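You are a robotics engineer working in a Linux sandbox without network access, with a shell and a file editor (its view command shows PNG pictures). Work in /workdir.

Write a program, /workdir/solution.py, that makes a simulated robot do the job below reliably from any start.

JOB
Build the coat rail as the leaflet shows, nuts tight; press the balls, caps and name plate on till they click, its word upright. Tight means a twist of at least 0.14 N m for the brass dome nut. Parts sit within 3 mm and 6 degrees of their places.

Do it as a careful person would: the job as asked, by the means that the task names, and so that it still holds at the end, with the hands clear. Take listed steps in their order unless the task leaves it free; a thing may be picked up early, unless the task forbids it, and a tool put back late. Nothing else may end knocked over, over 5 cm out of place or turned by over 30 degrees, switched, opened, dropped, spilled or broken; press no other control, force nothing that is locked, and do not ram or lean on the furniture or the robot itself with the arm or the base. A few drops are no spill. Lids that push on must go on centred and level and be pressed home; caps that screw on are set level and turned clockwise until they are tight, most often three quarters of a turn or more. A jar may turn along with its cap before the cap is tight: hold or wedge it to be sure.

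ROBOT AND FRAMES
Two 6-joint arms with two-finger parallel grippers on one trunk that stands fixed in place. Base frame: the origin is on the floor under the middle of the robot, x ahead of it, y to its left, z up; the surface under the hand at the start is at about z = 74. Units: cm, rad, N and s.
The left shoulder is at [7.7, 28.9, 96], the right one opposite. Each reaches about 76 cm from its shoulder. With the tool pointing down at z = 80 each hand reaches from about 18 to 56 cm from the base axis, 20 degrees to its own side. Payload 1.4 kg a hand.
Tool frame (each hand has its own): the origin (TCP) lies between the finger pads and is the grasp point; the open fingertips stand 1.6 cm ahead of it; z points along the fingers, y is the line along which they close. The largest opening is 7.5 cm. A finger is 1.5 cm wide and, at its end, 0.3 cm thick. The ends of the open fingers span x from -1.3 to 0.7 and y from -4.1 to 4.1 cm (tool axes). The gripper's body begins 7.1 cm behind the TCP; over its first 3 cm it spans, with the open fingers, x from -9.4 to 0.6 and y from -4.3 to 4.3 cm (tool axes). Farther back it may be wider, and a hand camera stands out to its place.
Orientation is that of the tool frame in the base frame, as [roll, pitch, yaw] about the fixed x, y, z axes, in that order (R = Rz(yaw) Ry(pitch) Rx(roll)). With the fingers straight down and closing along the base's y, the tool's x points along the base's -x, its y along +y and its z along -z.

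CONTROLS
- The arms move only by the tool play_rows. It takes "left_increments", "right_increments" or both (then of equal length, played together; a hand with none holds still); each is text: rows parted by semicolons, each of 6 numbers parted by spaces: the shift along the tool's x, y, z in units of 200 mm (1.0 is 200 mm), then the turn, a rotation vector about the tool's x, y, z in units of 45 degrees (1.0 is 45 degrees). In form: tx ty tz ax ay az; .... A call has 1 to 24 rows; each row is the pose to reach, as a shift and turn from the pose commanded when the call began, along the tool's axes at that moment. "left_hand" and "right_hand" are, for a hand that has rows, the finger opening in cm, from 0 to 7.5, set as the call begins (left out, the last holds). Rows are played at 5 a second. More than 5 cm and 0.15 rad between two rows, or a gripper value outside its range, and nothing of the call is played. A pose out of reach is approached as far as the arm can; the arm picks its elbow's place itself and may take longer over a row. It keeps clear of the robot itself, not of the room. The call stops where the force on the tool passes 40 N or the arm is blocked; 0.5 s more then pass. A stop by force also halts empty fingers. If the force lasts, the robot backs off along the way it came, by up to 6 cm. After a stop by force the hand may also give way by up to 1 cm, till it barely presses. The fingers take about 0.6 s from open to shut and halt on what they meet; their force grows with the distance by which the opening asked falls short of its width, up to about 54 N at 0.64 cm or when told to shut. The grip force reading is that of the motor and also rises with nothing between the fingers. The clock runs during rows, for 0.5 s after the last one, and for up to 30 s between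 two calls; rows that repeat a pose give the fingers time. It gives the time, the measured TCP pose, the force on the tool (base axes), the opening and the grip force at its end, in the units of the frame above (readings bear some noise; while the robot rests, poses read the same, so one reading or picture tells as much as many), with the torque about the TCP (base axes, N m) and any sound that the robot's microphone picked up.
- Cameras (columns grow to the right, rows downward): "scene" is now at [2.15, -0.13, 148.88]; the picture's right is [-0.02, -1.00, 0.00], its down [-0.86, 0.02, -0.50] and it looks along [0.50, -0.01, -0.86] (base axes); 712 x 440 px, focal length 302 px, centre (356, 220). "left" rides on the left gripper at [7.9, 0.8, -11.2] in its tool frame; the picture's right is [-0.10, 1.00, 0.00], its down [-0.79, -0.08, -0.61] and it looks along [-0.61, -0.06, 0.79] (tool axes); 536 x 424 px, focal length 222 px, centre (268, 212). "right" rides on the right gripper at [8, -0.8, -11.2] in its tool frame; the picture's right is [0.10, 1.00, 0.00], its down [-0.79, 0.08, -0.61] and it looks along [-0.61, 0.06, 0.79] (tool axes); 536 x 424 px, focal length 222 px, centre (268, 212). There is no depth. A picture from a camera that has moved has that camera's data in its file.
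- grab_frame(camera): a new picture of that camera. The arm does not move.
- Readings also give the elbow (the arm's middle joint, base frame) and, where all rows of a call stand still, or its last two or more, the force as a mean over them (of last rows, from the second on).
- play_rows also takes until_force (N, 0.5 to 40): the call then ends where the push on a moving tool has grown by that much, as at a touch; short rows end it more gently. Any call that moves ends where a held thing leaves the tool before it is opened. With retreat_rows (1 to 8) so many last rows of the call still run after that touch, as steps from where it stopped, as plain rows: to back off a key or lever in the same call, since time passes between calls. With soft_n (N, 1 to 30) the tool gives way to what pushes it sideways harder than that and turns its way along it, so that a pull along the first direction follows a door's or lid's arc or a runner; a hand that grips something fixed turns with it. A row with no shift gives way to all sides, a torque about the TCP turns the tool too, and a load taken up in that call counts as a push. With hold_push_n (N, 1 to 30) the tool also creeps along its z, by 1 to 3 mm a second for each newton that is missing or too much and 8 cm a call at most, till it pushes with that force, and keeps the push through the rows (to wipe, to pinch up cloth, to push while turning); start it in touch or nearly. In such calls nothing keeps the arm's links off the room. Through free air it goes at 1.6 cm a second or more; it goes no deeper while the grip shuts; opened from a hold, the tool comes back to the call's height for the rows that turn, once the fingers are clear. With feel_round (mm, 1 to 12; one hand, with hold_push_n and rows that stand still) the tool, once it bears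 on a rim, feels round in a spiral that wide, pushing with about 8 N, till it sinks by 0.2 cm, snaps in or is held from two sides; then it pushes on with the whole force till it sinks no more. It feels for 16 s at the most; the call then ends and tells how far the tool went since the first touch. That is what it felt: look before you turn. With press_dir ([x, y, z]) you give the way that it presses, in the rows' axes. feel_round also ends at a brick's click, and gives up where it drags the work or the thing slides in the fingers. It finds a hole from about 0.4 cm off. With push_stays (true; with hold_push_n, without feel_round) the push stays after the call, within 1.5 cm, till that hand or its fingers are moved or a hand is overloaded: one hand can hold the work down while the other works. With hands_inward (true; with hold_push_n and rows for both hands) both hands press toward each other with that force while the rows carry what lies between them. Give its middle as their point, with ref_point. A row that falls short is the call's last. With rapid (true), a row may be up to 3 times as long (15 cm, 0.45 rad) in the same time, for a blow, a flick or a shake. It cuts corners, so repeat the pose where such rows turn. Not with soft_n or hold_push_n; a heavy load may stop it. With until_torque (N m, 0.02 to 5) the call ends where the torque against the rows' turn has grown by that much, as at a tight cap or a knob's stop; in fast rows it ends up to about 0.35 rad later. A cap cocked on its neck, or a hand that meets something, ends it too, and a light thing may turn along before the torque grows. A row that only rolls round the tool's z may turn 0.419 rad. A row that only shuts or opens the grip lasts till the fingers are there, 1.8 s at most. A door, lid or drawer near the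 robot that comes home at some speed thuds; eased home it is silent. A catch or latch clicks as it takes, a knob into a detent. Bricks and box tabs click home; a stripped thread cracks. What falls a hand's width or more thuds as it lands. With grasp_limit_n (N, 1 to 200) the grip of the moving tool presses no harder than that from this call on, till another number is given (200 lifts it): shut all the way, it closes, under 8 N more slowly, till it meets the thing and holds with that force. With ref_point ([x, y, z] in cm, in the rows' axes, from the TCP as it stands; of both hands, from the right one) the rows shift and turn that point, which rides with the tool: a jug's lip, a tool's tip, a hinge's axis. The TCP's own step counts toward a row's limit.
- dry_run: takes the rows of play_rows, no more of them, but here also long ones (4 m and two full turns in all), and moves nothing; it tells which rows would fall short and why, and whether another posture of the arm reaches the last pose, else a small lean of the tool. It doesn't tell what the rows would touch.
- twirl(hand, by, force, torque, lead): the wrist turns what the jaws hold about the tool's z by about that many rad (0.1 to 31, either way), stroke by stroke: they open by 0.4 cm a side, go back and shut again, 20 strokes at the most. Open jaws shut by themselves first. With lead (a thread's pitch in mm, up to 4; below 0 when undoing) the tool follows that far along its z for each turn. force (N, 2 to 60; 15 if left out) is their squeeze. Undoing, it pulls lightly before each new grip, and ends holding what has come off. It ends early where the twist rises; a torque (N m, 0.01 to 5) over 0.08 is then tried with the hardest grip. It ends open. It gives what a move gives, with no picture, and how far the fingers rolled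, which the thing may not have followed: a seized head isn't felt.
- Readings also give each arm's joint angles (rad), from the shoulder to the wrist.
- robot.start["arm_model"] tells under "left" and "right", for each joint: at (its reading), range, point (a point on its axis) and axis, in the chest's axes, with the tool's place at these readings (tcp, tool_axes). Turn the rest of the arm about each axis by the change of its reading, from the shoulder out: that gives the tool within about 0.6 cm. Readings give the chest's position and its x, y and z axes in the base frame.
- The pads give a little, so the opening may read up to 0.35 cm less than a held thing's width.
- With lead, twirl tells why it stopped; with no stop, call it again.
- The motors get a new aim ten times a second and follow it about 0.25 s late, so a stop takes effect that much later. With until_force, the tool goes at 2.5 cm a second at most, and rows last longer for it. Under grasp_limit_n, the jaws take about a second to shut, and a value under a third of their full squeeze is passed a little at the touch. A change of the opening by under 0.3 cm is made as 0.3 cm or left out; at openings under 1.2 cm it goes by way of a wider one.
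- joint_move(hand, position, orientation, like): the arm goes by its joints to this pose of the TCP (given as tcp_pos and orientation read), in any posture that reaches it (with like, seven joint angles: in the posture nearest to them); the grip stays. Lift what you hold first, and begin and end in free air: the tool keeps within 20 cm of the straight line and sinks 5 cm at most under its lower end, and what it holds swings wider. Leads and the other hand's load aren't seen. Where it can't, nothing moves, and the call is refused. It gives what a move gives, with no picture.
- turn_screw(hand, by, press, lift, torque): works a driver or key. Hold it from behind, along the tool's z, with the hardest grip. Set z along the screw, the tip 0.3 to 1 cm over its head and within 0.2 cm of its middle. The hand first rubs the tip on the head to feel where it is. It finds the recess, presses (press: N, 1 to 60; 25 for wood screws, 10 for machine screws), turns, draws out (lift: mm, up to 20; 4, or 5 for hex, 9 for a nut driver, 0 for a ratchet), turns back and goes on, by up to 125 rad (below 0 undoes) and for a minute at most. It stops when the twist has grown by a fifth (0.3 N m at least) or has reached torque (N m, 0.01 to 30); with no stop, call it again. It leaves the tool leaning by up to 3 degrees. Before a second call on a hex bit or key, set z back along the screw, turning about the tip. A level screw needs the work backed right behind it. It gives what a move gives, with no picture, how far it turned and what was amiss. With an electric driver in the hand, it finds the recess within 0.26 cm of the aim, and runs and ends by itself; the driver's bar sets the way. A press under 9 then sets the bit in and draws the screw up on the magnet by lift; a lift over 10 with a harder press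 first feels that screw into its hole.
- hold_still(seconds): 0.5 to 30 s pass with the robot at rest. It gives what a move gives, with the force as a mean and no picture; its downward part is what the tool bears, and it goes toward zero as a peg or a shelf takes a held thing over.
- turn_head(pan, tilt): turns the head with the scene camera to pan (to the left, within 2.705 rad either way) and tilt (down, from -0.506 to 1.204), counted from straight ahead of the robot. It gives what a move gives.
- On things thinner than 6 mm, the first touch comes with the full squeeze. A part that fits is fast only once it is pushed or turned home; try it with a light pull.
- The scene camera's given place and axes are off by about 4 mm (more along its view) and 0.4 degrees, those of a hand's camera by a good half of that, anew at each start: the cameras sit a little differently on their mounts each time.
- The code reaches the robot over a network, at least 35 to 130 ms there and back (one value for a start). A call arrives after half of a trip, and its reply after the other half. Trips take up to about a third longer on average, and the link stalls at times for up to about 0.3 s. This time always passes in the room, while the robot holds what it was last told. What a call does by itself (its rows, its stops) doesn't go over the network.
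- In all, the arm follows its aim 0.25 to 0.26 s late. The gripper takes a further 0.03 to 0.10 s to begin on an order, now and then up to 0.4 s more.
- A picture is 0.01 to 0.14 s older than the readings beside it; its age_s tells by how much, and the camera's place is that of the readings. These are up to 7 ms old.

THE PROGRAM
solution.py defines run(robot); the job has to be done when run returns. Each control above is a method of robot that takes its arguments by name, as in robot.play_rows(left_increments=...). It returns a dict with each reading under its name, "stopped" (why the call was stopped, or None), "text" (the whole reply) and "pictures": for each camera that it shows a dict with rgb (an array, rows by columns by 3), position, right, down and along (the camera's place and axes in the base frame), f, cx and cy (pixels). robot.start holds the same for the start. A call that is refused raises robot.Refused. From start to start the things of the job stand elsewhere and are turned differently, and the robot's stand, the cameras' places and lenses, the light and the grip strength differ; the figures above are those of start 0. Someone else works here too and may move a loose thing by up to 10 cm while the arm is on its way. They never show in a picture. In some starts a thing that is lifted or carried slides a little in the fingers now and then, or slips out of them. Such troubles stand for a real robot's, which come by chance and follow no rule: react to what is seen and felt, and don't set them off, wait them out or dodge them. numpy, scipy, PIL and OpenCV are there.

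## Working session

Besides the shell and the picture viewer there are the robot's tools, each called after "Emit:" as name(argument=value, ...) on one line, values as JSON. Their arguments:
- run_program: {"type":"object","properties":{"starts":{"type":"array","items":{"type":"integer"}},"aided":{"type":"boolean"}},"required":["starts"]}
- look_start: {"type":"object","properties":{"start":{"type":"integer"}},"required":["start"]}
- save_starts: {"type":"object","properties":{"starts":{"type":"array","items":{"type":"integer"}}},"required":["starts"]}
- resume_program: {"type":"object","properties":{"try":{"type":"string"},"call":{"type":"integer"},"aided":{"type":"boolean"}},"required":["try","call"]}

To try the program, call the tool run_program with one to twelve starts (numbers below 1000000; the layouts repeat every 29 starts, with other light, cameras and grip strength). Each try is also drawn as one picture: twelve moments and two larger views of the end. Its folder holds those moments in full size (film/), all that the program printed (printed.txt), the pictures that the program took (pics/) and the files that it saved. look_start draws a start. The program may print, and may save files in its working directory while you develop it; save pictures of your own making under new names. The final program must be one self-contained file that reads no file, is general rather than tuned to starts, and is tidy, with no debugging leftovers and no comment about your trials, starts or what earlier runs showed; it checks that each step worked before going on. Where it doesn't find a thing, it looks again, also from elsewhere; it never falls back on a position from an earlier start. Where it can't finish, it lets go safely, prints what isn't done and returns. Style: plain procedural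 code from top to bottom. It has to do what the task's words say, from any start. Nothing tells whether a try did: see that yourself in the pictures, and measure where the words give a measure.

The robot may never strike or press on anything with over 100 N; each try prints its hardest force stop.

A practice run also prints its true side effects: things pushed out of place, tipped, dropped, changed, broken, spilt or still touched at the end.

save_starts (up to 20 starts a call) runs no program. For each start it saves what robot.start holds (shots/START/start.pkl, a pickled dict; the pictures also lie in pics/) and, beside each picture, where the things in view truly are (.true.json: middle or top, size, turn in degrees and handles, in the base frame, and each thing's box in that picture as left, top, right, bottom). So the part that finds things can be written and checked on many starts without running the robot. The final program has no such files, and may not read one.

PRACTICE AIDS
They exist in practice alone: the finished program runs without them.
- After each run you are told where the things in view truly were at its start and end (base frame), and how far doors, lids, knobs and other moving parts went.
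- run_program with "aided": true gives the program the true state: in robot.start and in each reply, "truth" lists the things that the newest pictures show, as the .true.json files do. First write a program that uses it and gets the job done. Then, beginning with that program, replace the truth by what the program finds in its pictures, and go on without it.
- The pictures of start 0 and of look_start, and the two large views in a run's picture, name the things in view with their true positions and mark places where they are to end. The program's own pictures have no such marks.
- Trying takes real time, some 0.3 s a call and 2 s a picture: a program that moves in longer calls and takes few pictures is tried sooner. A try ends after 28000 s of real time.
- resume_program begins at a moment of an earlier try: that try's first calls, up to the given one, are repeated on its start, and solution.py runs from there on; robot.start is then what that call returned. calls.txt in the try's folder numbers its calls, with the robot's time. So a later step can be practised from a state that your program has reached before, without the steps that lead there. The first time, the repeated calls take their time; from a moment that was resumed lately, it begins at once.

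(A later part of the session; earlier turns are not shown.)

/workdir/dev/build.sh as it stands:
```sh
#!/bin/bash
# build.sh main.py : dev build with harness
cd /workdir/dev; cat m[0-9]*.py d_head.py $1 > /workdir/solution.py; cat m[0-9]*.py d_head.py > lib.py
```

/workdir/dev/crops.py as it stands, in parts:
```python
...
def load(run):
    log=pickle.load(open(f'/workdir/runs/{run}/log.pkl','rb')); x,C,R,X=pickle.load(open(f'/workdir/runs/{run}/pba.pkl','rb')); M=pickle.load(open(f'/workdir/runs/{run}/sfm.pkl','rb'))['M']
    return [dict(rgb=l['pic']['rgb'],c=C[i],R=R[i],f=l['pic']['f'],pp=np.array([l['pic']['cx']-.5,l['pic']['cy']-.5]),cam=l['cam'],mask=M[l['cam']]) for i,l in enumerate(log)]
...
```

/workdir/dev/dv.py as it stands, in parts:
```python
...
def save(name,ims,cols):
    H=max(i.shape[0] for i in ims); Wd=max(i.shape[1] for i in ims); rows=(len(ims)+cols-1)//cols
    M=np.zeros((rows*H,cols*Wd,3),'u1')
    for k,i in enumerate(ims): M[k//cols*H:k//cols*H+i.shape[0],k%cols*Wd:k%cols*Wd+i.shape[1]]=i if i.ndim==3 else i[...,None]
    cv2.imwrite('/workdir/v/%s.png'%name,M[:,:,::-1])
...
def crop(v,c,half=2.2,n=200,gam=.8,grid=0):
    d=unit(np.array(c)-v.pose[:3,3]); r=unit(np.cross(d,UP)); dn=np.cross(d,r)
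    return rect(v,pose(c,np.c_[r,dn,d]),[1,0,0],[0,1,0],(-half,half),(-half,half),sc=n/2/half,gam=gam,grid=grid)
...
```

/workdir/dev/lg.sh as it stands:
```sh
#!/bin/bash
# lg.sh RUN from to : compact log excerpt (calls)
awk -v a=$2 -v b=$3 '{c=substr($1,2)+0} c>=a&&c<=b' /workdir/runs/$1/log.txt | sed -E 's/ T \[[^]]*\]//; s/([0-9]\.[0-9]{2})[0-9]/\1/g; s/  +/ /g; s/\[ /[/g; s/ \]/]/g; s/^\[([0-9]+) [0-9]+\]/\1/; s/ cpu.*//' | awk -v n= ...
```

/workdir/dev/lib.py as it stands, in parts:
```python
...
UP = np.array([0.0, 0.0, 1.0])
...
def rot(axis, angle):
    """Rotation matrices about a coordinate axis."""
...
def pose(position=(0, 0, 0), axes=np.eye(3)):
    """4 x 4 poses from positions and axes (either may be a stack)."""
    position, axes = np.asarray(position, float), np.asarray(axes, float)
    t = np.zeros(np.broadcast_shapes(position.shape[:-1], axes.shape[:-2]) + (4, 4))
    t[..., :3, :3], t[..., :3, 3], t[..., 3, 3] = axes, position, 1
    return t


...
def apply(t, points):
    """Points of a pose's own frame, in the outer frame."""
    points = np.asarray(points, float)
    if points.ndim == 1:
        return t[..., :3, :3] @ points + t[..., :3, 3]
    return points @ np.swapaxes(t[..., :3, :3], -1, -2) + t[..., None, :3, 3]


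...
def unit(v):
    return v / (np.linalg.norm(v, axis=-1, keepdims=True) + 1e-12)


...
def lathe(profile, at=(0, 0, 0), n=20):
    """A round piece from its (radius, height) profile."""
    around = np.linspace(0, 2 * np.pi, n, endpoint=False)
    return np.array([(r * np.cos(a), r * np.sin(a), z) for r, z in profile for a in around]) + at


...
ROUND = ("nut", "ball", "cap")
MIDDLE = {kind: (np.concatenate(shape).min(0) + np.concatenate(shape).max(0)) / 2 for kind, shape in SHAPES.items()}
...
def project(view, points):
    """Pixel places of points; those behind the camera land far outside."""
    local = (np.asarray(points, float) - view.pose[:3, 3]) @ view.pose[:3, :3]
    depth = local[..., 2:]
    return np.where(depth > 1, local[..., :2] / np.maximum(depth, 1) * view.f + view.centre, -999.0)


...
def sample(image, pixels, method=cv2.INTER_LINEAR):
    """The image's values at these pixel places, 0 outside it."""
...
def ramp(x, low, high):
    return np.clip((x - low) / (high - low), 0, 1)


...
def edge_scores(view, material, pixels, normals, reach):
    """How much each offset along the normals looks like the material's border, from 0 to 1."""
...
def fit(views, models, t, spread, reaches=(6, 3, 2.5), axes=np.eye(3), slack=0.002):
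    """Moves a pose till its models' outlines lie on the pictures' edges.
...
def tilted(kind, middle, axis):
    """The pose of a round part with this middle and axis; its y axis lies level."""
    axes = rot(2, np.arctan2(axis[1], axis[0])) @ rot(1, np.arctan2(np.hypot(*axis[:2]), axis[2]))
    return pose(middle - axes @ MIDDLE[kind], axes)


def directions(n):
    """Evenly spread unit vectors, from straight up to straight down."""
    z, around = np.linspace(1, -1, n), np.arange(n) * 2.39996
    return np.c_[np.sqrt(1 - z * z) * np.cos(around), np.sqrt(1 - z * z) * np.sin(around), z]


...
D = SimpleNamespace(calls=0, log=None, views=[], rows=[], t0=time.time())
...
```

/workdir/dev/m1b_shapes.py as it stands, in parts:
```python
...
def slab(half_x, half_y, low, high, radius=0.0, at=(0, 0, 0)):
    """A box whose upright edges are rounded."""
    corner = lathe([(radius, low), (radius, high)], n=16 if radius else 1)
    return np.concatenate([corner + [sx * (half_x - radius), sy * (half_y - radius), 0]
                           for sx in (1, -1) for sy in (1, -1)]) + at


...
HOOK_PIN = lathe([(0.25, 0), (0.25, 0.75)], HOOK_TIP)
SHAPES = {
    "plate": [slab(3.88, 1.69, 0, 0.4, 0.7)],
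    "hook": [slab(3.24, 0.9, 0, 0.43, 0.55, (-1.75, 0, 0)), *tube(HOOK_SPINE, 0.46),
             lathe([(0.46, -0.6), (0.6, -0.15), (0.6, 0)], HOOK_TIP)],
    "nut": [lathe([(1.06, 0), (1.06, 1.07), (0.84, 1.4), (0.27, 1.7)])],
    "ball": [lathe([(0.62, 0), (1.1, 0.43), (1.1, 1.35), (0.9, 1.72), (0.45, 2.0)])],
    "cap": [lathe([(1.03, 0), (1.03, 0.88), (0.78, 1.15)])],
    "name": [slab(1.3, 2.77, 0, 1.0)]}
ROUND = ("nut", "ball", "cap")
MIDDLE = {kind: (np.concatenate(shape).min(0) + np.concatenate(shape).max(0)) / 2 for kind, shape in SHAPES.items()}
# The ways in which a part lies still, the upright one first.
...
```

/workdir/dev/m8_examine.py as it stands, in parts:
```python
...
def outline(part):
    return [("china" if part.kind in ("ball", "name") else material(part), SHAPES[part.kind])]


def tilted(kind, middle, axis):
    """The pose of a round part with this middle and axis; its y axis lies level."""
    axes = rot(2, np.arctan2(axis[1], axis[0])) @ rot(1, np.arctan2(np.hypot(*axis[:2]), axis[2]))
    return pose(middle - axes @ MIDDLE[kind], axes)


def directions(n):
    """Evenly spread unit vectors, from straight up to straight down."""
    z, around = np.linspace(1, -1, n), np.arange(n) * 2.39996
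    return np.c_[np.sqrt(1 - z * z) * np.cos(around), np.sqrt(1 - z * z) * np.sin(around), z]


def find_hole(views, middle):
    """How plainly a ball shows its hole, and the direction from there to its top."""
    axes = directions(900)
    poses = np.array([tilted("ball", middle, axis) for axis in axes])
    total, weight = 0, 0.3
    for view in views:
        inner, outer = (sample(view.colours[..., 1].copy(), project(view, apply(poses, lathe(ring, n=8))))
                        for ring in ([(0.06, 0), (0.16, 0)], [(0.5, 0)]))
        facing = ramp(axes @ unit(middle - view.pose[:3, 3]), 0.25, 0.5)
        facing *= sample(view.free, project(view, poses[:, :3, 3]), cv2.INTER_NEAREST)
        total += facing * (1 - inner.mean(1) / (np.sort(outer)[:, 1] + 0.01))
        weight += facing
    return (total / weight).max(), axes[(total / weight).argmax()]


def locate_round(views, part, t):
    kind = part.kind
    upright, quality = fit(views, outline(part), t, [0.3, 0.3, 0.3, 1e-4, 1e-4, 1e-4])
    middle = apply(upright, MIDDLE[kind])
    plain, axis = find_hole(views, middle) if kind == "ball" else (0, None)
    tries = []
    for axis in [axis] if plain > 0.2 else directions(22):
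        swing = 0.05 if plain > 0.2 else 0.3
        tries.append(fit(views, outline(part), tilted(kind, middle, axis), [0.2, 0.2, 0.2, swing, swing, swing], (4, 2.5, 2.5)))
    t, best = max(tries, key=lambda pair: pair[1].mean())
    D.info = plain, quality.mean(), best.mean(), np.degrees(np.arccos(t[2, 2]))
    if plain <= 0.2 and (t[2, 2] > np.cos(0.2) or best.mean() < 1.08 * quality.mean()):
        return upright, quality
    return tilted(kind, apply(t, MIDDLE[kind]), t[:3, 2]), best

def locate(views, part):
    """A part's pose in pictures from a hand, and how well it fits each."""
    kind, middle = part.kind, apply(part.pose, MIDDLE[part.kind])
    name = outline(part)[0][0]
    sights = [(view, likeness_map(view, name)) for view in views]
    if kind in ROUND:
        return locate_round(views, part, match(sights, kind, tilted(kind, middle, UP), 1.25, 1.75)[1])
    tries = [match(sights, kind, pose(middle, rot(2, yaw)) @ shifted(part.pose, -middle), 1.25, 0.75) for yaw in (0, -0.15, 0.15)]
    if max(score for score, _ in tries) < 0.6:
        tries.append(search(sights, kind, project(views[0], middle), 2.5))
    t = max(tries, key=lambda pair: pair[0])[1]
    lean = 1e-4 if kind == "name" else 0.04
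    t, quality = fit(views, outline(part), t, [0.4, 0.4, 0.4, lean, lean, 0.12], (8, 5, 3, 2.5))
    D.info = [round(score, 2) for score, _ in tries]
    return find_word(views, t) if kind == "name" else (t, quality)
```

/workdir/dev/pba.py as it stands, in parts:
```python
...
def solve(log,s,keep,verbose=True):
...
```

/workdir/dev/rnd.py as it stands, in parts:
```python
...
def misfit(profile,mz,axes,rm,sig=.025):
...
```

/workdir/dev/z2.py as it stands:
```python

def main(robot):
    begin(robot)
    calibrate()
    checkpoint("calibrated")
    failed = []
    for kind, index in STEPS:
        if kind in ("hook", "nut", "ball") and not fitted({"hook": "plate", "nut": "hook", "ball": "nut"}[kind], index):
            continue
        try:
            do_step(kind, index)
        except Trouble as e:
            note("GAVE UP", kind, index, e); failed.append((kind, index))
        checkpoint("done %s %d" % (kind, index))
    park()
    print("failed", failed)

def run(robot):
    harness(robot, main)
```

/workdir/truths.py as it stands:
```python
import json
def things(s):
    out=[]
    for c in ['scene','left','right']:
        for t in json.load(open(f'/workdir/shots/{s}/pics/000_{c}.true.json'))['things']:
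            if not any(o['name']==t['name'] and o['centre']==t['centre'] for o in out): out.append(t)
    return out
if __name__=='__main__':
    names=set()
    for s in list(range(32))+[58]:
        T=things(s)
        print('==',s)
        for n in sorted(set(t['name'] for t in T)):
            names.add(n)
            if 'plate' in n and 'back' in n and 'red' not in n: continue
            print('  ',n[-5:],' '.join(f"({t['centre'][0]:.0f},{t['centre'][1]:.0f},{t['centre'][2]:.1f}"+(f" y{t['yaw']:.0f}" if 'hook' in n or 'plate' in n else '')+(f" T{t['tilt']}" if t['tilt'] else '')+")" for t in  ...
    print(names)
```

```bash
cd /workdir/dev; export OMP_NUM_THREADS=1 OPENBLAS_NUM_THREADS=1; cat > t37.py <<'EOF'
from rnd import *
PR={'ball':[(.7,0),(.98,.25),(1.1,.6),(1.1,1.36),(.96,1.73),(.55,2.02)],'nut':[(1,0),(1.05,.1),(1.05,1.05),(.95,1.31),(.63,1.6),(.3,1.7)],'cap':[(1.03,0),(1.03,.92),(.8,1.18)]}
S=pickle.load(open('round2.pkl','rb')); A=directions(1200); tilt=np.degrees(np.arccos(A[:,2]))
frames=np.array([tilted('ball',np.zeros(3),a)[:3,:3] for a in A])
def hole(kind,v,rm,x):
    seen,ways=rm[:2]
    base=seen+x[:,:1]*ways[0]+x[:,1:2]*ways[12]-A*MIDDLE[kind][2]
    P=pose(base,frames); g=v.colours[...,1].copy()
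    inner,outer=(sample(g,project(v,apply(P,lathe(ring,n=8)))) for ring in ([(.1,0),(.2,0)],[(.5,0),(.55 if kind=='ball' else .8,0)]))
    facing=ramp(A@unit(seen-v.pose[:3,3]),.2,.45)*sample(v.free,project(v,base),cv2.INTER_NEAREST)
    return facing,1-np.sort(inner)[:,:8].mean(1)/(np.sort(outer)[:,1]+.01)
rows=[];t0=time.time()
for o in S:
    kind=o['mat']; sh=0; ho=0; hs=[]
    for v,r in zip(o['V'],o['rims']):
        c,x,res=misfit(PR[kind],MIDDLE[kind][2],A,r); sh=sh+c; hs.append(hole(kind,v,r,x))
    o['sh'],o['hs']=sh,np.array(hs)
print((time.time()-t0)/len(S))
pickle.dump([{k:x for k,x in o.items() if k not in('V','rims')} for o in S],open('round3.pkl','wb'))
EOF
python3 t37.py; cat > t38.py <<'EOF'
from dv import *
S=pickle.load(open('round3.pkl','rb')); A=directions(1200); tilt=np.degrees(np.arccos(A[:,2]))
for kind in ROUND:
    K=[o for o in S if o['mat']==kind]; good=[];bad=[]
    for o in K:
        f,h=o['hs'][:,0],o['hs'][:,1]
        right=np.abs(tilt-o['ttilt'])<12; wrong=np.abs(tilt-o['ttilt'])>25
        ev=(f*(np.clip(h,0,.35)-.1)).sum(0)*(kind!='cap')
        c=o['sh']-float(sys.argv[1])*ev
        m=c[wrong].min()-c[right].min(); o['m']=m; o['e']=tilt[c.argmin()]
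        o['txt']='%s/%d t%d>%d m%.0f sh%.0f,%.0f h%s'%(o['run'][9:],o['call'],o['ttilt'],o['e'],m,o['sh'][right].min(),o['sh'][wrong].min(),(f*h)[:,np.where(right,c,1e9).argmin()].round(2))
    print(kind,len(K),'margin pct',np.percentile([o['m'] for o in K],[0,5,25,50]).round(1),'upright tilt pct',np.percentile([o['e'] for o in K if o['ttilt']<2],[50,90,97,100]).round(0))
    for o in sorted(K,key=lambda o:o['m'])[:7]: print('   ',o['txt'])
EOF
python3 t38.py 100
```

```text
0.08146800268564793
nut 146 margin pct [-9.5 27.9 35.6 41.2] upright tilt pct [ 0.  3.  6. 67.]
    25/81 t0>66 m-9 sh136,127 h[-0. -0. -0.]
    24/86 t20>80 m-2 sh90,88 h[-0. -0. -0.]
    23/659 t179>172 m8 sh100,101 h[0.34 0.84 0.82]
    16/312 t0>11 m12 sh122,133 h[-0. -0. -0.]
    20/1170 t0>0 m16 sh29,31 h[-0. -0. -0.]
    17/676 t0>0 m18 sh76,94 h[-0. -0. -0.]
    12/360 t0>0 m19 sh79,97 h[-0. -0. -0.]
ball 93 margin pct [ 1.9 22.1 31.3 33.4] upright tilt pct [ 0.  3.  3. 21.]
    0/1907 t0>21 m2 sh79,81 h[-0. -0. -0.]
    24/121 t0>3 m19 sh50,54 h[-0. -0. -0.]
    20/1250 t0>0 m21 sh63,73 h[-0. -0. -0.]
    27/1452 t0>0 m21 sh58,65 h[-0. -0. -0.]
    27/1608 t67>67 m22 sh44,56 h[-0. -0. -0.]
    0/2178 t0>3 m22 sh39,41 h[-0. -0. -0.]
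    12/445 t0>0 m23 sh31,33 h[-0. -0. -0.]
cap 63 margin pct [-186.1  -54.3   11.9   20.2] upright tilt pct [  0.  75. 180. 180.]
    0/2927 t0>90 m-186 sh234,48 h[-0. -0. -0.]
    0/2578 t0>89 m-142 sh191,49 h[-0. -0. -0.]
    0/2556 t0>147 m-90 sh140,50 h[-0.  0. -0.]
    0/2905 t0>149 m-58 sh173,115 h[-0. -0. -0.]
    0/2804 t0>180 m-24 sh64,40 h[-0. -0. -0.]
    0/3044 t0>17 m-20 sh73,52 h[-0. -0. -0.]
    0/2433 t0>180 m-11 sh51,40 h[-0. -0. -0.]
```

```bash
cd /workdir/dev; export OMP_NUM_THREADS=1 OPENBLAS_NUM_THREADS=1; cat > t39.py <<'EOF'
from rnd import *
S=pickle.load(open('round2.pkl','rb')); ims=[]
for key in sys.argv[1].split(','):
    o=[o for o in S if '%s/%d'%(o['run'][9:],o['call'])==key][0]
    for v,r in zip(o['V'],o['rims']):
        im=crop(v,r[0],2,110); 
        d=unit(r[0]-v.pose[:3,3]); rr=unit(np.cross(d,UP)); dn=np.cross(d,rr)
        for w,R,t in zip(r[1],r[2],r[3]): cv2.circle(im,(int(55+27.5*R*w@rr),int(55+27.5*R*w@dn)),0,(0,255,255) if t>.3 else (255,0,0),1)
        cv2.putText(im,key,(1,10),0,.35,(255,0,0)); ims.append(im)
save('a',ims,9)
EOF
python3 t39.py 0/2927,0/2578,0/2556,0/2905,0/2804,0/3044,0/2433,25/81,24/86,0/1907,16/312,20/1170; ./lg.sh 029_start0 2385 3100 1 | grep -E "examine|plan|put |TROUBLE|shut|CHECKPOINT" | cut -c1-120
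```

```text
2385 examine right cap [63.34 -24.98 76.27] -> [63.31 -25.03 76.34] tilt 0 yaw 0 [0.36 0.49 0.49]
2385 plan right staged 2.85 3.55 yaw 0 pitch 30 [2.05]
2391 shut 1.99 2.05
2393 put [32. -12. 74.] tilt 0 0.14 2.51 0.00
2409 examine left cap [32. -12. 74.57] -> [32.00 -11.81 74.79] tilt 0 yaw 0 [0.63 0.68 0.64]
2409 plan left direct 0.01 3.55 yaw 10 pitch 10 [2.05]
2420 shut 1.95 2.05
2423 TROUBLE the arm was stopped on its way
2433 examine left cap [32.9 -13.44 74.57] -> [33.00 -13.33 74.92] tilt 0 yaw 0 [0.53 0.58 0.44]
2433 plan left direct 0.10 3.55 yaw -100 pitch 20 [2.05]
2448 shut 1.95 2.05
2451 TROUBLE the arm was stopped on its way
2462 examine left cap [31.42 -17.27 74.57] -> [31.46 -17.21 74.91] tilt 0 yaw 0 [0.50 0.51 0.53]
2462 plan left direct 0.17 3.55 yaw -110 pitch 30 [2.05]
2473 shut 1.99 2.05
2485 CHECKPOINT hover cap 0 call 2485
2546 TROUBLE a cap does not snap in
2556 examine left cap [55.30 29.31 77.17] -> [54.98 29.23 77.54] tilt 148 yaw -13 [0.37 0.43 0.43]
2556 plan left staged 8.46 2.90 yaw -21 pitch 58 [2.05]
2562 shut 1.99 2.05
2564 put [34.07 64.5 75.03] tilt 90 0.00 6.46 0.00
2578 examine left cap [33.5 64.5 75.03] -> [33.45 65.41 75.25] tilt 90 yaw 180 [0.58 0.59 0.49]
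2578 plan left staged 4.94 3.55 yaw -0 pitch 50 [2.05]
2583 shut 1.99 2.05
2585 put [38. 42.12 74.22] tilt 13 0.20 3.17 0.06
2600 examine left cap [38. 42. 74.78] -> [37.88 41.92 74.64] tilt 0 yaw -0 [0.55 0.59 0.62]
2600 plan left direct 0.03 3.55 yaw -60 pitch 10 [2.05]
2611 shut 1.99 2.05
2630 CHECKPOINT hover cap 0 call 2630
2650 CHECKPOINT done cap 0 call 2650
2658 examine right cap [57.41 -35.85 76.27] -> [57.51 -36.10 76.23] tilt 0 yaw -0 [0.53 0.50 0.52]
2658 plan right direct 0.24 3.55 yaw -50 pitch 40 [2.05]
2670 shut 1.95 2.05
2681 CHECKPOINT hover cap 1 call 2681
2743 TROUBLE a cap does not snap in
2752 examine right cap [54.17 -8.57 77.17] -> [54.00 -8.46 77.54] tilt 15 yaw 99 [0.50 0.49 0.49]
2752 plan right staged 3.34 3.55 yaw 90 pitch 35 [2.05]
2760 shut 1.95 2.05
2762 put [50. -46.5 74.] tilt 0 0.00 2.74 0.00
2779 examine right cap [50. -46.5 74.57] -> [50.35 -46.33 74.28] tilt 177 yaw 120 [0.51 0.49 0.56]
2779 plan right staged 8.29 3.55 yaw -20 pitch 43 [2.05]
2785 shut 1.95 2.05
2787 put [32.28 -16.98 75.19] tilt 103 0.00 7.63 0.00
2804 examine left cap [32. -16.5 75.07] -> [32.82 -18.32 74.94] tilt 0 yaw 0 [0.61 0.54 0.56]
2812 examine right cap [32.82 -18.32 74.94] -> [32.96 -18.33 74.71] tilt 0 yaw -0 [0.54 0.59 0.14]
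2812 plan right direct 0.80 3.55 yaw 100 pitch 40 [2.05]
2824 shut 1.99 2.05
2835 CHECKPOINT hover cap 1 call 2835
2896 TROUBLE a cap does not snap in
2905 examine right cap [53.33 -8.53 77.17] -> [53.18 -8.31 77.67] tilt 150 yaw 143 [0.30 0.52 0.36]
2905 plan right staged 10.01 3.55 yaw -54 pitch -11 [2.05]
2910 shut 1.99 2.05
2912 put [33.21 -39.49 75.03] tilt 90 1.22 7.04 0.25
2927 examine right cap [33.5 -39. 75.03] -> [33.74 -38.36 75.03] tilt 89 yaw 62 [0.49 0.58 0.62]
2927 plan right staged 4.64 3.55 yaw 62 pitch -29 [2.05]
2934 shut 1.99 2.05
2936 put [31.89 -55.56 74.22] tilt 13 0.65 3.40 0.21
2951 examine right cap [32. -55.5 74.78] -> [31.76 -55.37 74.65] tilt 0 yaw 0 [0.52 0.57 0.59]
2951 plan right direct 0.43 3.55 yaw 10 pitch 30 [2.05]
2963 shut 1.99 2.05
2974 CHECKPOINT hover cap 1 call 2974
3035 TROUBLE a cap does not snap in
3044 examine right cap [54.02 -8.01 77.17] -> [53.76 -7.81 77.34] tilt 17 yaw 132 [0.47 0.49 0.36]
3044 plan right staged 3.98 3.55 yaw -77 pitch -5 [2.05]
3052 shut 2.03 2.05
3054 put [32. -57. 74.] tilt 0 0.00 2.74 0.00
3069 examine right cap [32. -57. 74.57] -> [31.98 -57.03 74.45] tilt 0 yaw 0 [0.52 0.56 0.6]
3069 plan right direct 0.25 3.55 yaw 30 pitch 40 [2.05]
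3080 shut 1.99 2.05
3091 CHECKPOINT hover cap 1 call 3091
```

View /workdir/v/a.png

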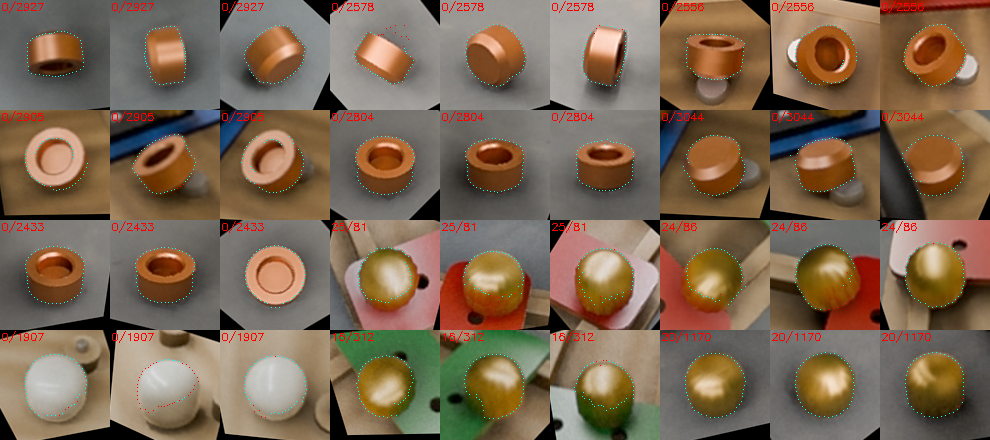

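```bash
cd /workdir/dev; export OMP_NUM_THREADS=1 OPENBLAS_NUM_THREADS=1; cp m8_examine.py old/m8_b.py; python3 - <<'EOF'
def sub(f,a,b):
    s=open(f).read(); assert s.count(a)==1,(f,a); open(f,'w').write(s.replace(a,b))
sub('m1b_shapes.py','''    "nut": [lathe([(1.06, 0), (1.06, 1.07), (0.84, 1.4), (0.27, 1.7)])],
    "ball": [lathe([(0.62, 0), (1.1, 0.43), (1.1, 1.35), (0.9, 1.72), (0.45, 2.0)])],
    "cap": [lathe([(1.03, 0), (1.03, 0.88), (0.78, 1.15)])],
    "name": [slab(1.3, 2.77, 0, 1.0)]}
ROUND = ("nut", "ball", "cap")
''','''    "name": [slab(1.3, 2.77, 0, 1.0)],
    **{kind: [lathe(profile)] for kind, profile in ROUND.items()}}
''')
sub('m1b_shapes.py','''SHAPES = {
''','''# The round parts' profiles, and the radii of the hole and of the flat ring on their undersides.
ROUND = {"nut": [(1, 0), (1.05, 0.1), (1.05, 1.05), (0.95, 1.31), (0.63, 1.6), (0.3, 1.7)],
         "ball": [(0.7, 0), (0.98, 0.25), (1.1, 0.6), (1.1, 1.36), (0.96, 1.73), (0.55, 2.02)],
         "cap": [(1.03, 0), (1.03, 0.92), (0.8, 1.18)]}
UNDERSIDES = {"nut": (0.29, 0.5, 0.8), "ball": (0.29, 0.5, 0.55), "cap": (0.62, 0.76, 0.88)}
SHAPES = {
''')
s=open('m8_examine.py').read()
i=s.index('def tilted'); j=s.index('def locate(views')
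s=s[:i]+'''def tilted(kind, middle, axis):
    """The poses of a round part with this middle and axis; its y axis lies level."""
    x, y, z = np.moveaxis(axis, -1, 0)
    axes = rot(2, np.arctan2(y, x)) @ rot(1, np.arctan2(np.hypot(x, y), z))
    return pose(middle - axes @ MIDDLE[kind], axes)


# Points round a circle, each with a 1 appended, and evenly spread directions from straight up on.
CIRCLE = lathe([(1, 1)], n=48)
DIRECTIONS = rot(2, 2.39996 * np.arange(1200)) @ rot(1, np.arccos(np.linspace(1, -1, 1200))) @ UP


def robust_circles(radii, trust, tolerances):
    """The shifts and sizes of the circles that best suit rows of radii, and what is left of those."""
    left = radii - np.median(radii, -1, keepdims=True)
    for tolerance in tolerances:
        weights = trust / (1 + (left / tolerance) ** 2) + 1e-4
        circles = np.linalg.solve(CIRCLE.T * weights[..., None, :] @ CIRCLE, ((weights * radii) @ CIRCLE)[..., None])[..., 0]
        left = radii - circles @ CIRCLE.T
    return circles, left


def rim(view, name, middle):
    """A round part's outline: its middle, the picture's axes there, and all round its radius and how sure that is."""
    along = unit(middle - view.pose[:3, 3])
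    right = unit(np.cross(view.pose[:3, 1], along))
    across, shift = np.array([right, np.cross(along, right)]), np.zeros(2)
    for reach in (0.5, 0.35, 0.3):
        middle = middle + shift @ across
        pixels, beyond = (project(view, middle + radius * CIRCLE[:, :2] @ across) for radius in (1.05, 1.15))
        scale = 10 * np.linalg.norm(beyond - pixels, axis=1)
        offsets, scores = edge_scores(view, name, pixels, unit(beyond - pixels), np.ceil(2 * reach * scale.mean()) / 2)
        trust = scores.max(1) * sample(view.free, pixels, cv2.INTER_NEAREST)
        peak = np.maximum(scores - 0.6 * scores.max(1, keepdims=True), 0) + 1e-9
        peak *= np.abs(offsets - offsets[scores.argmax(1), None]) < 1.6
        radii = 1.05 + peak @ offsets / peak.sum(1) / scale
        shift = robust_circles(radii, trust, (0.3, 0.15, 0.15))[0][:2]
    return middle, across, radii, trust


def axis_misfit(view, part, middle):
    """For each direction of a round part's axis: how ill its outline suits a picture, and how plainly its hole shows."""
    kind = part.kind
    middle, across, radii, trust = rim(view, outline(part)[0][0], middle)
    sight = middle - view.pose[:3, 3]
    cosines = (DIRECTIONS @ unit(CIRCLE[:, :2] @ across - sight / (sight @ sight)).T)[..., None]
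    radius, height = np.transpose(ROUND[kind])
    widths = (cosines * (height - MIDDLE[kind][2]) + np.sqrt(np.abs(1 - cosines ** 2)) * radius).max(-1)
    model = np.min([np.roll(widths, k, -1) / CIRCLE[k, 0] for k in range(-6, 7)], 0)
    circles, left = robust_circles(radii - model, trust, (0.15, 0.06, 0.04))
    misfit = np.log1p((left / 0.025) ** 2) @ trust + np.minimum((circles[:, 2] / 0.04) ** 2, 20)
    poses = tilted(kind, middle + circles[:, :2] @ across, DIRECTIONS)
    hole, *ring = UNDERSIDES[kind]
    inner, outer = (np.sort(sample(view.colours[..., 1].copy(), project(view, apply(poses, lathe(np.c_[pair, [0, 0]], n=8)))))
                    for pair in ((0.35 * hole, 0.7 * hole), ring))
    facing = ramp(DIRECTIONS @ unit(sight), 0.2, 0.45) * sample(view.free, project(view, poses[:, :3, 3]), cv2.INTER_NEAREST)
    return misfit, facing * (np.clip(1 - inner[:, :8].mean(1) / (outer[:, 1] + 0.01), 0, 0.35) - 0.1)


def locate_round(views, part, t):
    """A round part's pose near this one, with the way that it points."""
    kind = part.kind
    middle = apply(fit(views, outline(part), t, [0.3, 0.3, 0.3, 1e-4, 1e-4, 1e-4])[0], MIDDLE[kind])
    misfit, hole = np.sum([axis_misfit(view, part, middle) for view in views], 0)
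    misfit[0] *= 0.85
    axis = DIRECTIONS[np.argmin(misfit - 100 * hole)]
    D.info = misfit - 100 * hole
    t = tilted(kind, middle, UP if axis[2] > np.cos(0.15) else axis)
    return fit(views, outline(part), t, [0.4, 0.4, 0.4, 1e-4, 1e-4, 1e-4], (7, 4, 2.5))


'''+s[j:]
open('m8_examine.py','w').write(s)
EOF
./build.sh z2.py; cat > t40.py <<'EOF'
from dv import *
S=pickle.load(open('round2.pkl','rb')); tilt=np.degrees(np.arccos(DIRECTIONS[:,2]))
CAP={2927:90,2578:90,2556:148,2905:150,2804:180,3044:17,2433:180,2462:180,2752:165,2779:180,2812:180}
t0=time.time()
for kind in ROUND:
    K=[o for o in S if o['mat']==kind]
    for o in K:
        if kind=='cap' and o['run']=='029_start0': o['ttilt']=CAP.get(o['call'],0)
        t,q=locate_round(o['V'],SimpleNamespace(kind=kind,colour=None),o['t']); c=D.info
        right=np.abs(tilt-o['ttilt'])<12; wrong=np.abs(tilt-o['ttilt'])>25
        o['m']=c[wrong].min()-c[right].min(); o['e']=np.degrees(np.arccos(np.clip(t[2,2],-1,1))); o['err']=apply(t,MIDDLE[kind])-o['true']; o['qq']=np.median(q)
        o['txt']='%s/%d t%d>%d m%.0f %s'%(o['run'][9:],o['call'],o['ttilt'],o['e'],o['m'],o['err'].round(2))
    print(kind,len(K),'margin',np.percentile([o['m'] for o in K],[0,5,25,50]).round(1),'upright wrong',sum(o['e']>1 for o in K if o['ttilt']<2),'q',np.percentile([o['qq'] for o in K],[0,5,50]).round(2))
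    for sel in ([o for o in K if o['ttilt']<2],[o for o in K if o['ttilt']>=2]):
        e=np.array([o['err'] for o in sel]); o0=np.array([o['got']-o['true'] for o in sel]); print('   err',e.mean(0).round(2),e.std(0).round(2),'old',o0.mean(0).round(2),o0.std(0).round(2))
    for o in sorted(K,key=lambda o:o['m'])[:5]: print('   ',o['txt'])
print((time.time()-t0)/len(S))
EOF
python3 t40.py
```

```text
nut 146 margin [-8.2 30.4 39.4 44.6] upright wrong 1 q [0.21 0.37 0.55]
   err [-0.09 -0.03  0.02] [0.18 0.24 0.11] old [-0.08 -0.03  0.05] [0.17 0.24 0.1 ]
   err [0.01 0.1  0.08] [0.16 0.17 0.1 ] old [0.02 0.1  0.33] [0.16 0.17 0.27]
    24/86 t20>0 m-8 [ 0.16 -0.35  0.1 ]
    25/81 t0>66 m-4 [ 0.03 -0.3   0.07]
    23/659 t179>162 m4 [-0.07 -0.07  0.05]
    23/678 t180>163 m9 [-0.19 -0.1   0.14]
    16/312 t0>0 m14 [ 0.09 -0.21  0.18]
ball 93 margin [ 5.1 24.7 34.7 38. ] upright wrong 0 q [0.32 0.37 0.51]
   err [-0.09  0.02  0.06] [0.19 0.27 0.11] old [-0.09  0.03  0.12] [0.19 0.28 0.1 ]
   err [-0.19  0.2   0.01] [0.25 0.13 0.09] old [-0.21  0.21  0.06] [0.24 0.14 0.1 ]
    0/1907 t0>0 m5 [0.03 0.25 0.02]
    27/1912 t90>74 m15 [-0.48  0.18  0.  ]
    27/1608 t67>67 m18 [-0.42  0.24  0.12]
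    24/121 t0>0 m23 [ 0.11 -0.35  0.05]
    27/1452 t0>0 m23 [-0.17  0.35 -0.19]
cap 63 margin [-60.   33.9  46.2  49.9] upright wrong 0 q [0.38 0.42 0.52]
   err [ 0.01 -0.   -0.03] [0.01 0.01 0.01] old [0. 0. 0.] [0. 0. 0.]
   err [ 0.01  0.01 -0.07] [0.02 0.02 0.13] old [0. 0. 0.] [0. 0. 0.]
    0/2752 t165>14 m-60 [ 0.02  0.01 -0.03]
    0/2779 t180>0 m-52 [ 0.01 -0.    0.2 ]
    0/2812 t180>174 m18 [ 0.03 -0.04 -0.29]
    21/1384 t0>0 m34 [ 0.01 -0.   -0.03]
    0/3044 t17>17 m36 [ 0.03  0.   -0.02]
0.11123944355162564
```

```bash
cd /workdir/dev; sed -i 's/    misfit\[0\] \*= 0.85/    misfit[[0, -1]] *= 0.85/' m8_examine.py; ./build.sh z2.py; ./lg.sh 029_start23 415 462 1 | grep -v "hover \[" | cut -c1-140; echo; ./lg.sh 029_start28 535 762 1 | grep -E "examine|truth|plan|put|TROUBLE|shut|held|over" | grep -v hover | cut -c1-140 | head -32
```

```text
421 rail [0.05 -0.03 -0.17] 0.00 [0.62 0.59 0.51] [0.07 0.33 -1.48]
421 check hook 2 [-0.05 -0.00 0.01] [0.00 0.00 -0.00] [0.57 0.61 0.52]
421 truth [48.1, 18.4, 80.3] err [0.03 0.1 -0.3] yaw -90.00 tilt 0
421 CHECKPOINT done hook 2 call 421
430 examine left hook [56.39 61.5 77.] -> [56.40 61.62 76.88] tilt 0 yaw 162 [0.54 0.60 0.55]
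430 truth [56.6, 61.6, 77.3] err [-0.19 0.02 -0.42] yaw 72.00 tilt 0
430 plan left staged 3.59 3.30 yaw -18 pitch 40 [1.8]
432 over [0.05 -0.05 0.02] 0.58
434 down [0.05 0.03 -0.01] [-1.5 -1.3 0.1]
435 shut 1.67 1.80
437 held [-0.08 0.02 -0.03] [0.00 0.01 0.01] [0.67] 1.67
437 put [48.3 56.24 74.] tilt 0 0.20 2.81 0.04
438 >> play_rows {} ['stopped in row 23 (left hand): the held thing left the tool; the commanded pose is now the measured one']
440 lower 0.20 [-0.06 -0.08 0.22] [0.5 -0.3 -0.1]
441 lower 0.40 [-0.02 -0.04 -0.02] [-3.5 -0.6 0.8]
442 lower 0.60 [-0.00 -0.06 -0.13] [-0.8 -0.5 1.7]
443 lower 0.80 [-0.03 -0.02 -0.17] [-0.6 -1.1 3.2]
443 landed [-0.03 -0.01 -0.18] [0.5 -1.2 3.3]
443 TROUBLE the hook has slipped
452 examine left hook [43.26 55.05 74.83] -> [43.26 54.97 74.71] tilt 93 yaw -57 [0.34 0.24 0.41]
452 truth [43.1, 55.0, 74.8] err [0.17 -0.03 -0.08] yaw 33.00 tilt 93
452 TROUBLE a hook cannot be gripped
461 examine left hook [43.04 54.92 74.83] -> [43.20 55.13 74.70] tilt 92 yaw -57 [0.32 0.44 0.36]
461 truth [43.1, 55.0, 74.8] err [0.11 0.14 -0.09] yaw 33.00 tilt 93
461 TROUBLE a hook cannot be gripped

541 truth [43.1, 24.5, 80.3] err [0.09 0.07 -0.27] yaw -90.00 tilt 0
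549 examine left hook [24.94 32.30 77.] -> [25.05 32.18 77.03] tilt 0 yaw -29 [0.43 0.48 0.51]
549 truth [25.0, 32.3, 77.3] err [0.06 -0.12 -0.26] yaw -119.00 tilt 0
549 plan left staged 3.06 3.30 yaw -29 pitch -30 [1.8]
551 over [-0.01 -0.00 -0.02] 0.45
557 shut 1.69 1.80
559 held [0.29 -0.05 0.25] [0.01 -0.03 0.03] [0.25] 1.69
559 TROUBLE there is no room to put a hook down
560 TROUBLE in recover there is no room to put a hook down
597 examine left hook [45.32 49.96 74.83] -> [45.19 49.89 74.76] tilt 93 yaw -129 [0.30 0.45 0.37]
597 truth [45.6, 49.7, 74.8] err [-0.4 0.2 -0.04] yaw -40.00 tilt 93
597 TROUBLE a hook cannot be gripped
606 examine left hook [26.72 36.82 74.83] -> [26.91 36.77 74.69] tilt 94 yaw -19 [0.24 0.39 0.26]
606 truth [27.0, 37.1, 74.8] err [-0.08 -0.33 -0.11] yaw 70.00 tilt 93
606 plan left staged 4.84 2.70 yaw 71 pitch -34 [1.2]
608 over [-0.03 0.05 -0.02] 0.42
611 shut 1.11 1.20
613 held [-0.21 0.46 0.11] [0.00 0.02 0.06] [0.56] 1.11
613 put [44.75 64.7 74.] tilt 0 0.00 2.75 0.00
627 examine left hook [42.5 66. 77.] -> [42.75 66.53 76.93] tilt 0 yaw -32 [0.54 0.49 0.57]
627 truth [43.1, 66.3, 77.3] err [-0.34 0.24 -0.36] yaw -122.00 tilt 0
627 plan left direct 0.55 3.30 yaw -32 pitch 30 [1.8]
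635 over [0.13 -0.08 -0.00] 0.33
639 shut 1.71 1.80
641 held [-0.08 -0.03 0.16] [-0.00 -0.00 0.01] [0.52] 1.69
644 held [-0.23 -0.01 0.45] [-0.00 0.07 0.01] [0.46] 1.69
646 held [-0.19 0.00 0.14] [-0.00 0.00 0.00] [0.46] 1.69
648 held [-0.18 -0.00 0.14] [-0.00 0.00 0.01] [0.49] 1.69
650 held [-0.19 -0.00 0.14] [-0.00 0.00 0.01] [0.49] 1.69
668 truth [43.2, 16.4, 80.3] err [0.17 0.18 -0.31] yaw -89.00 tilt 0
676 examine left hook [45.32 49.96 74.83] -> [45.18 49.94 74.77] tilt 94 yaw -129 [0.33 0.51 0.41]
676 truth [45.6, 49.7, 74.8] err [-0.42 0.24 -0.02] yaw -40.00 tilt 93
```

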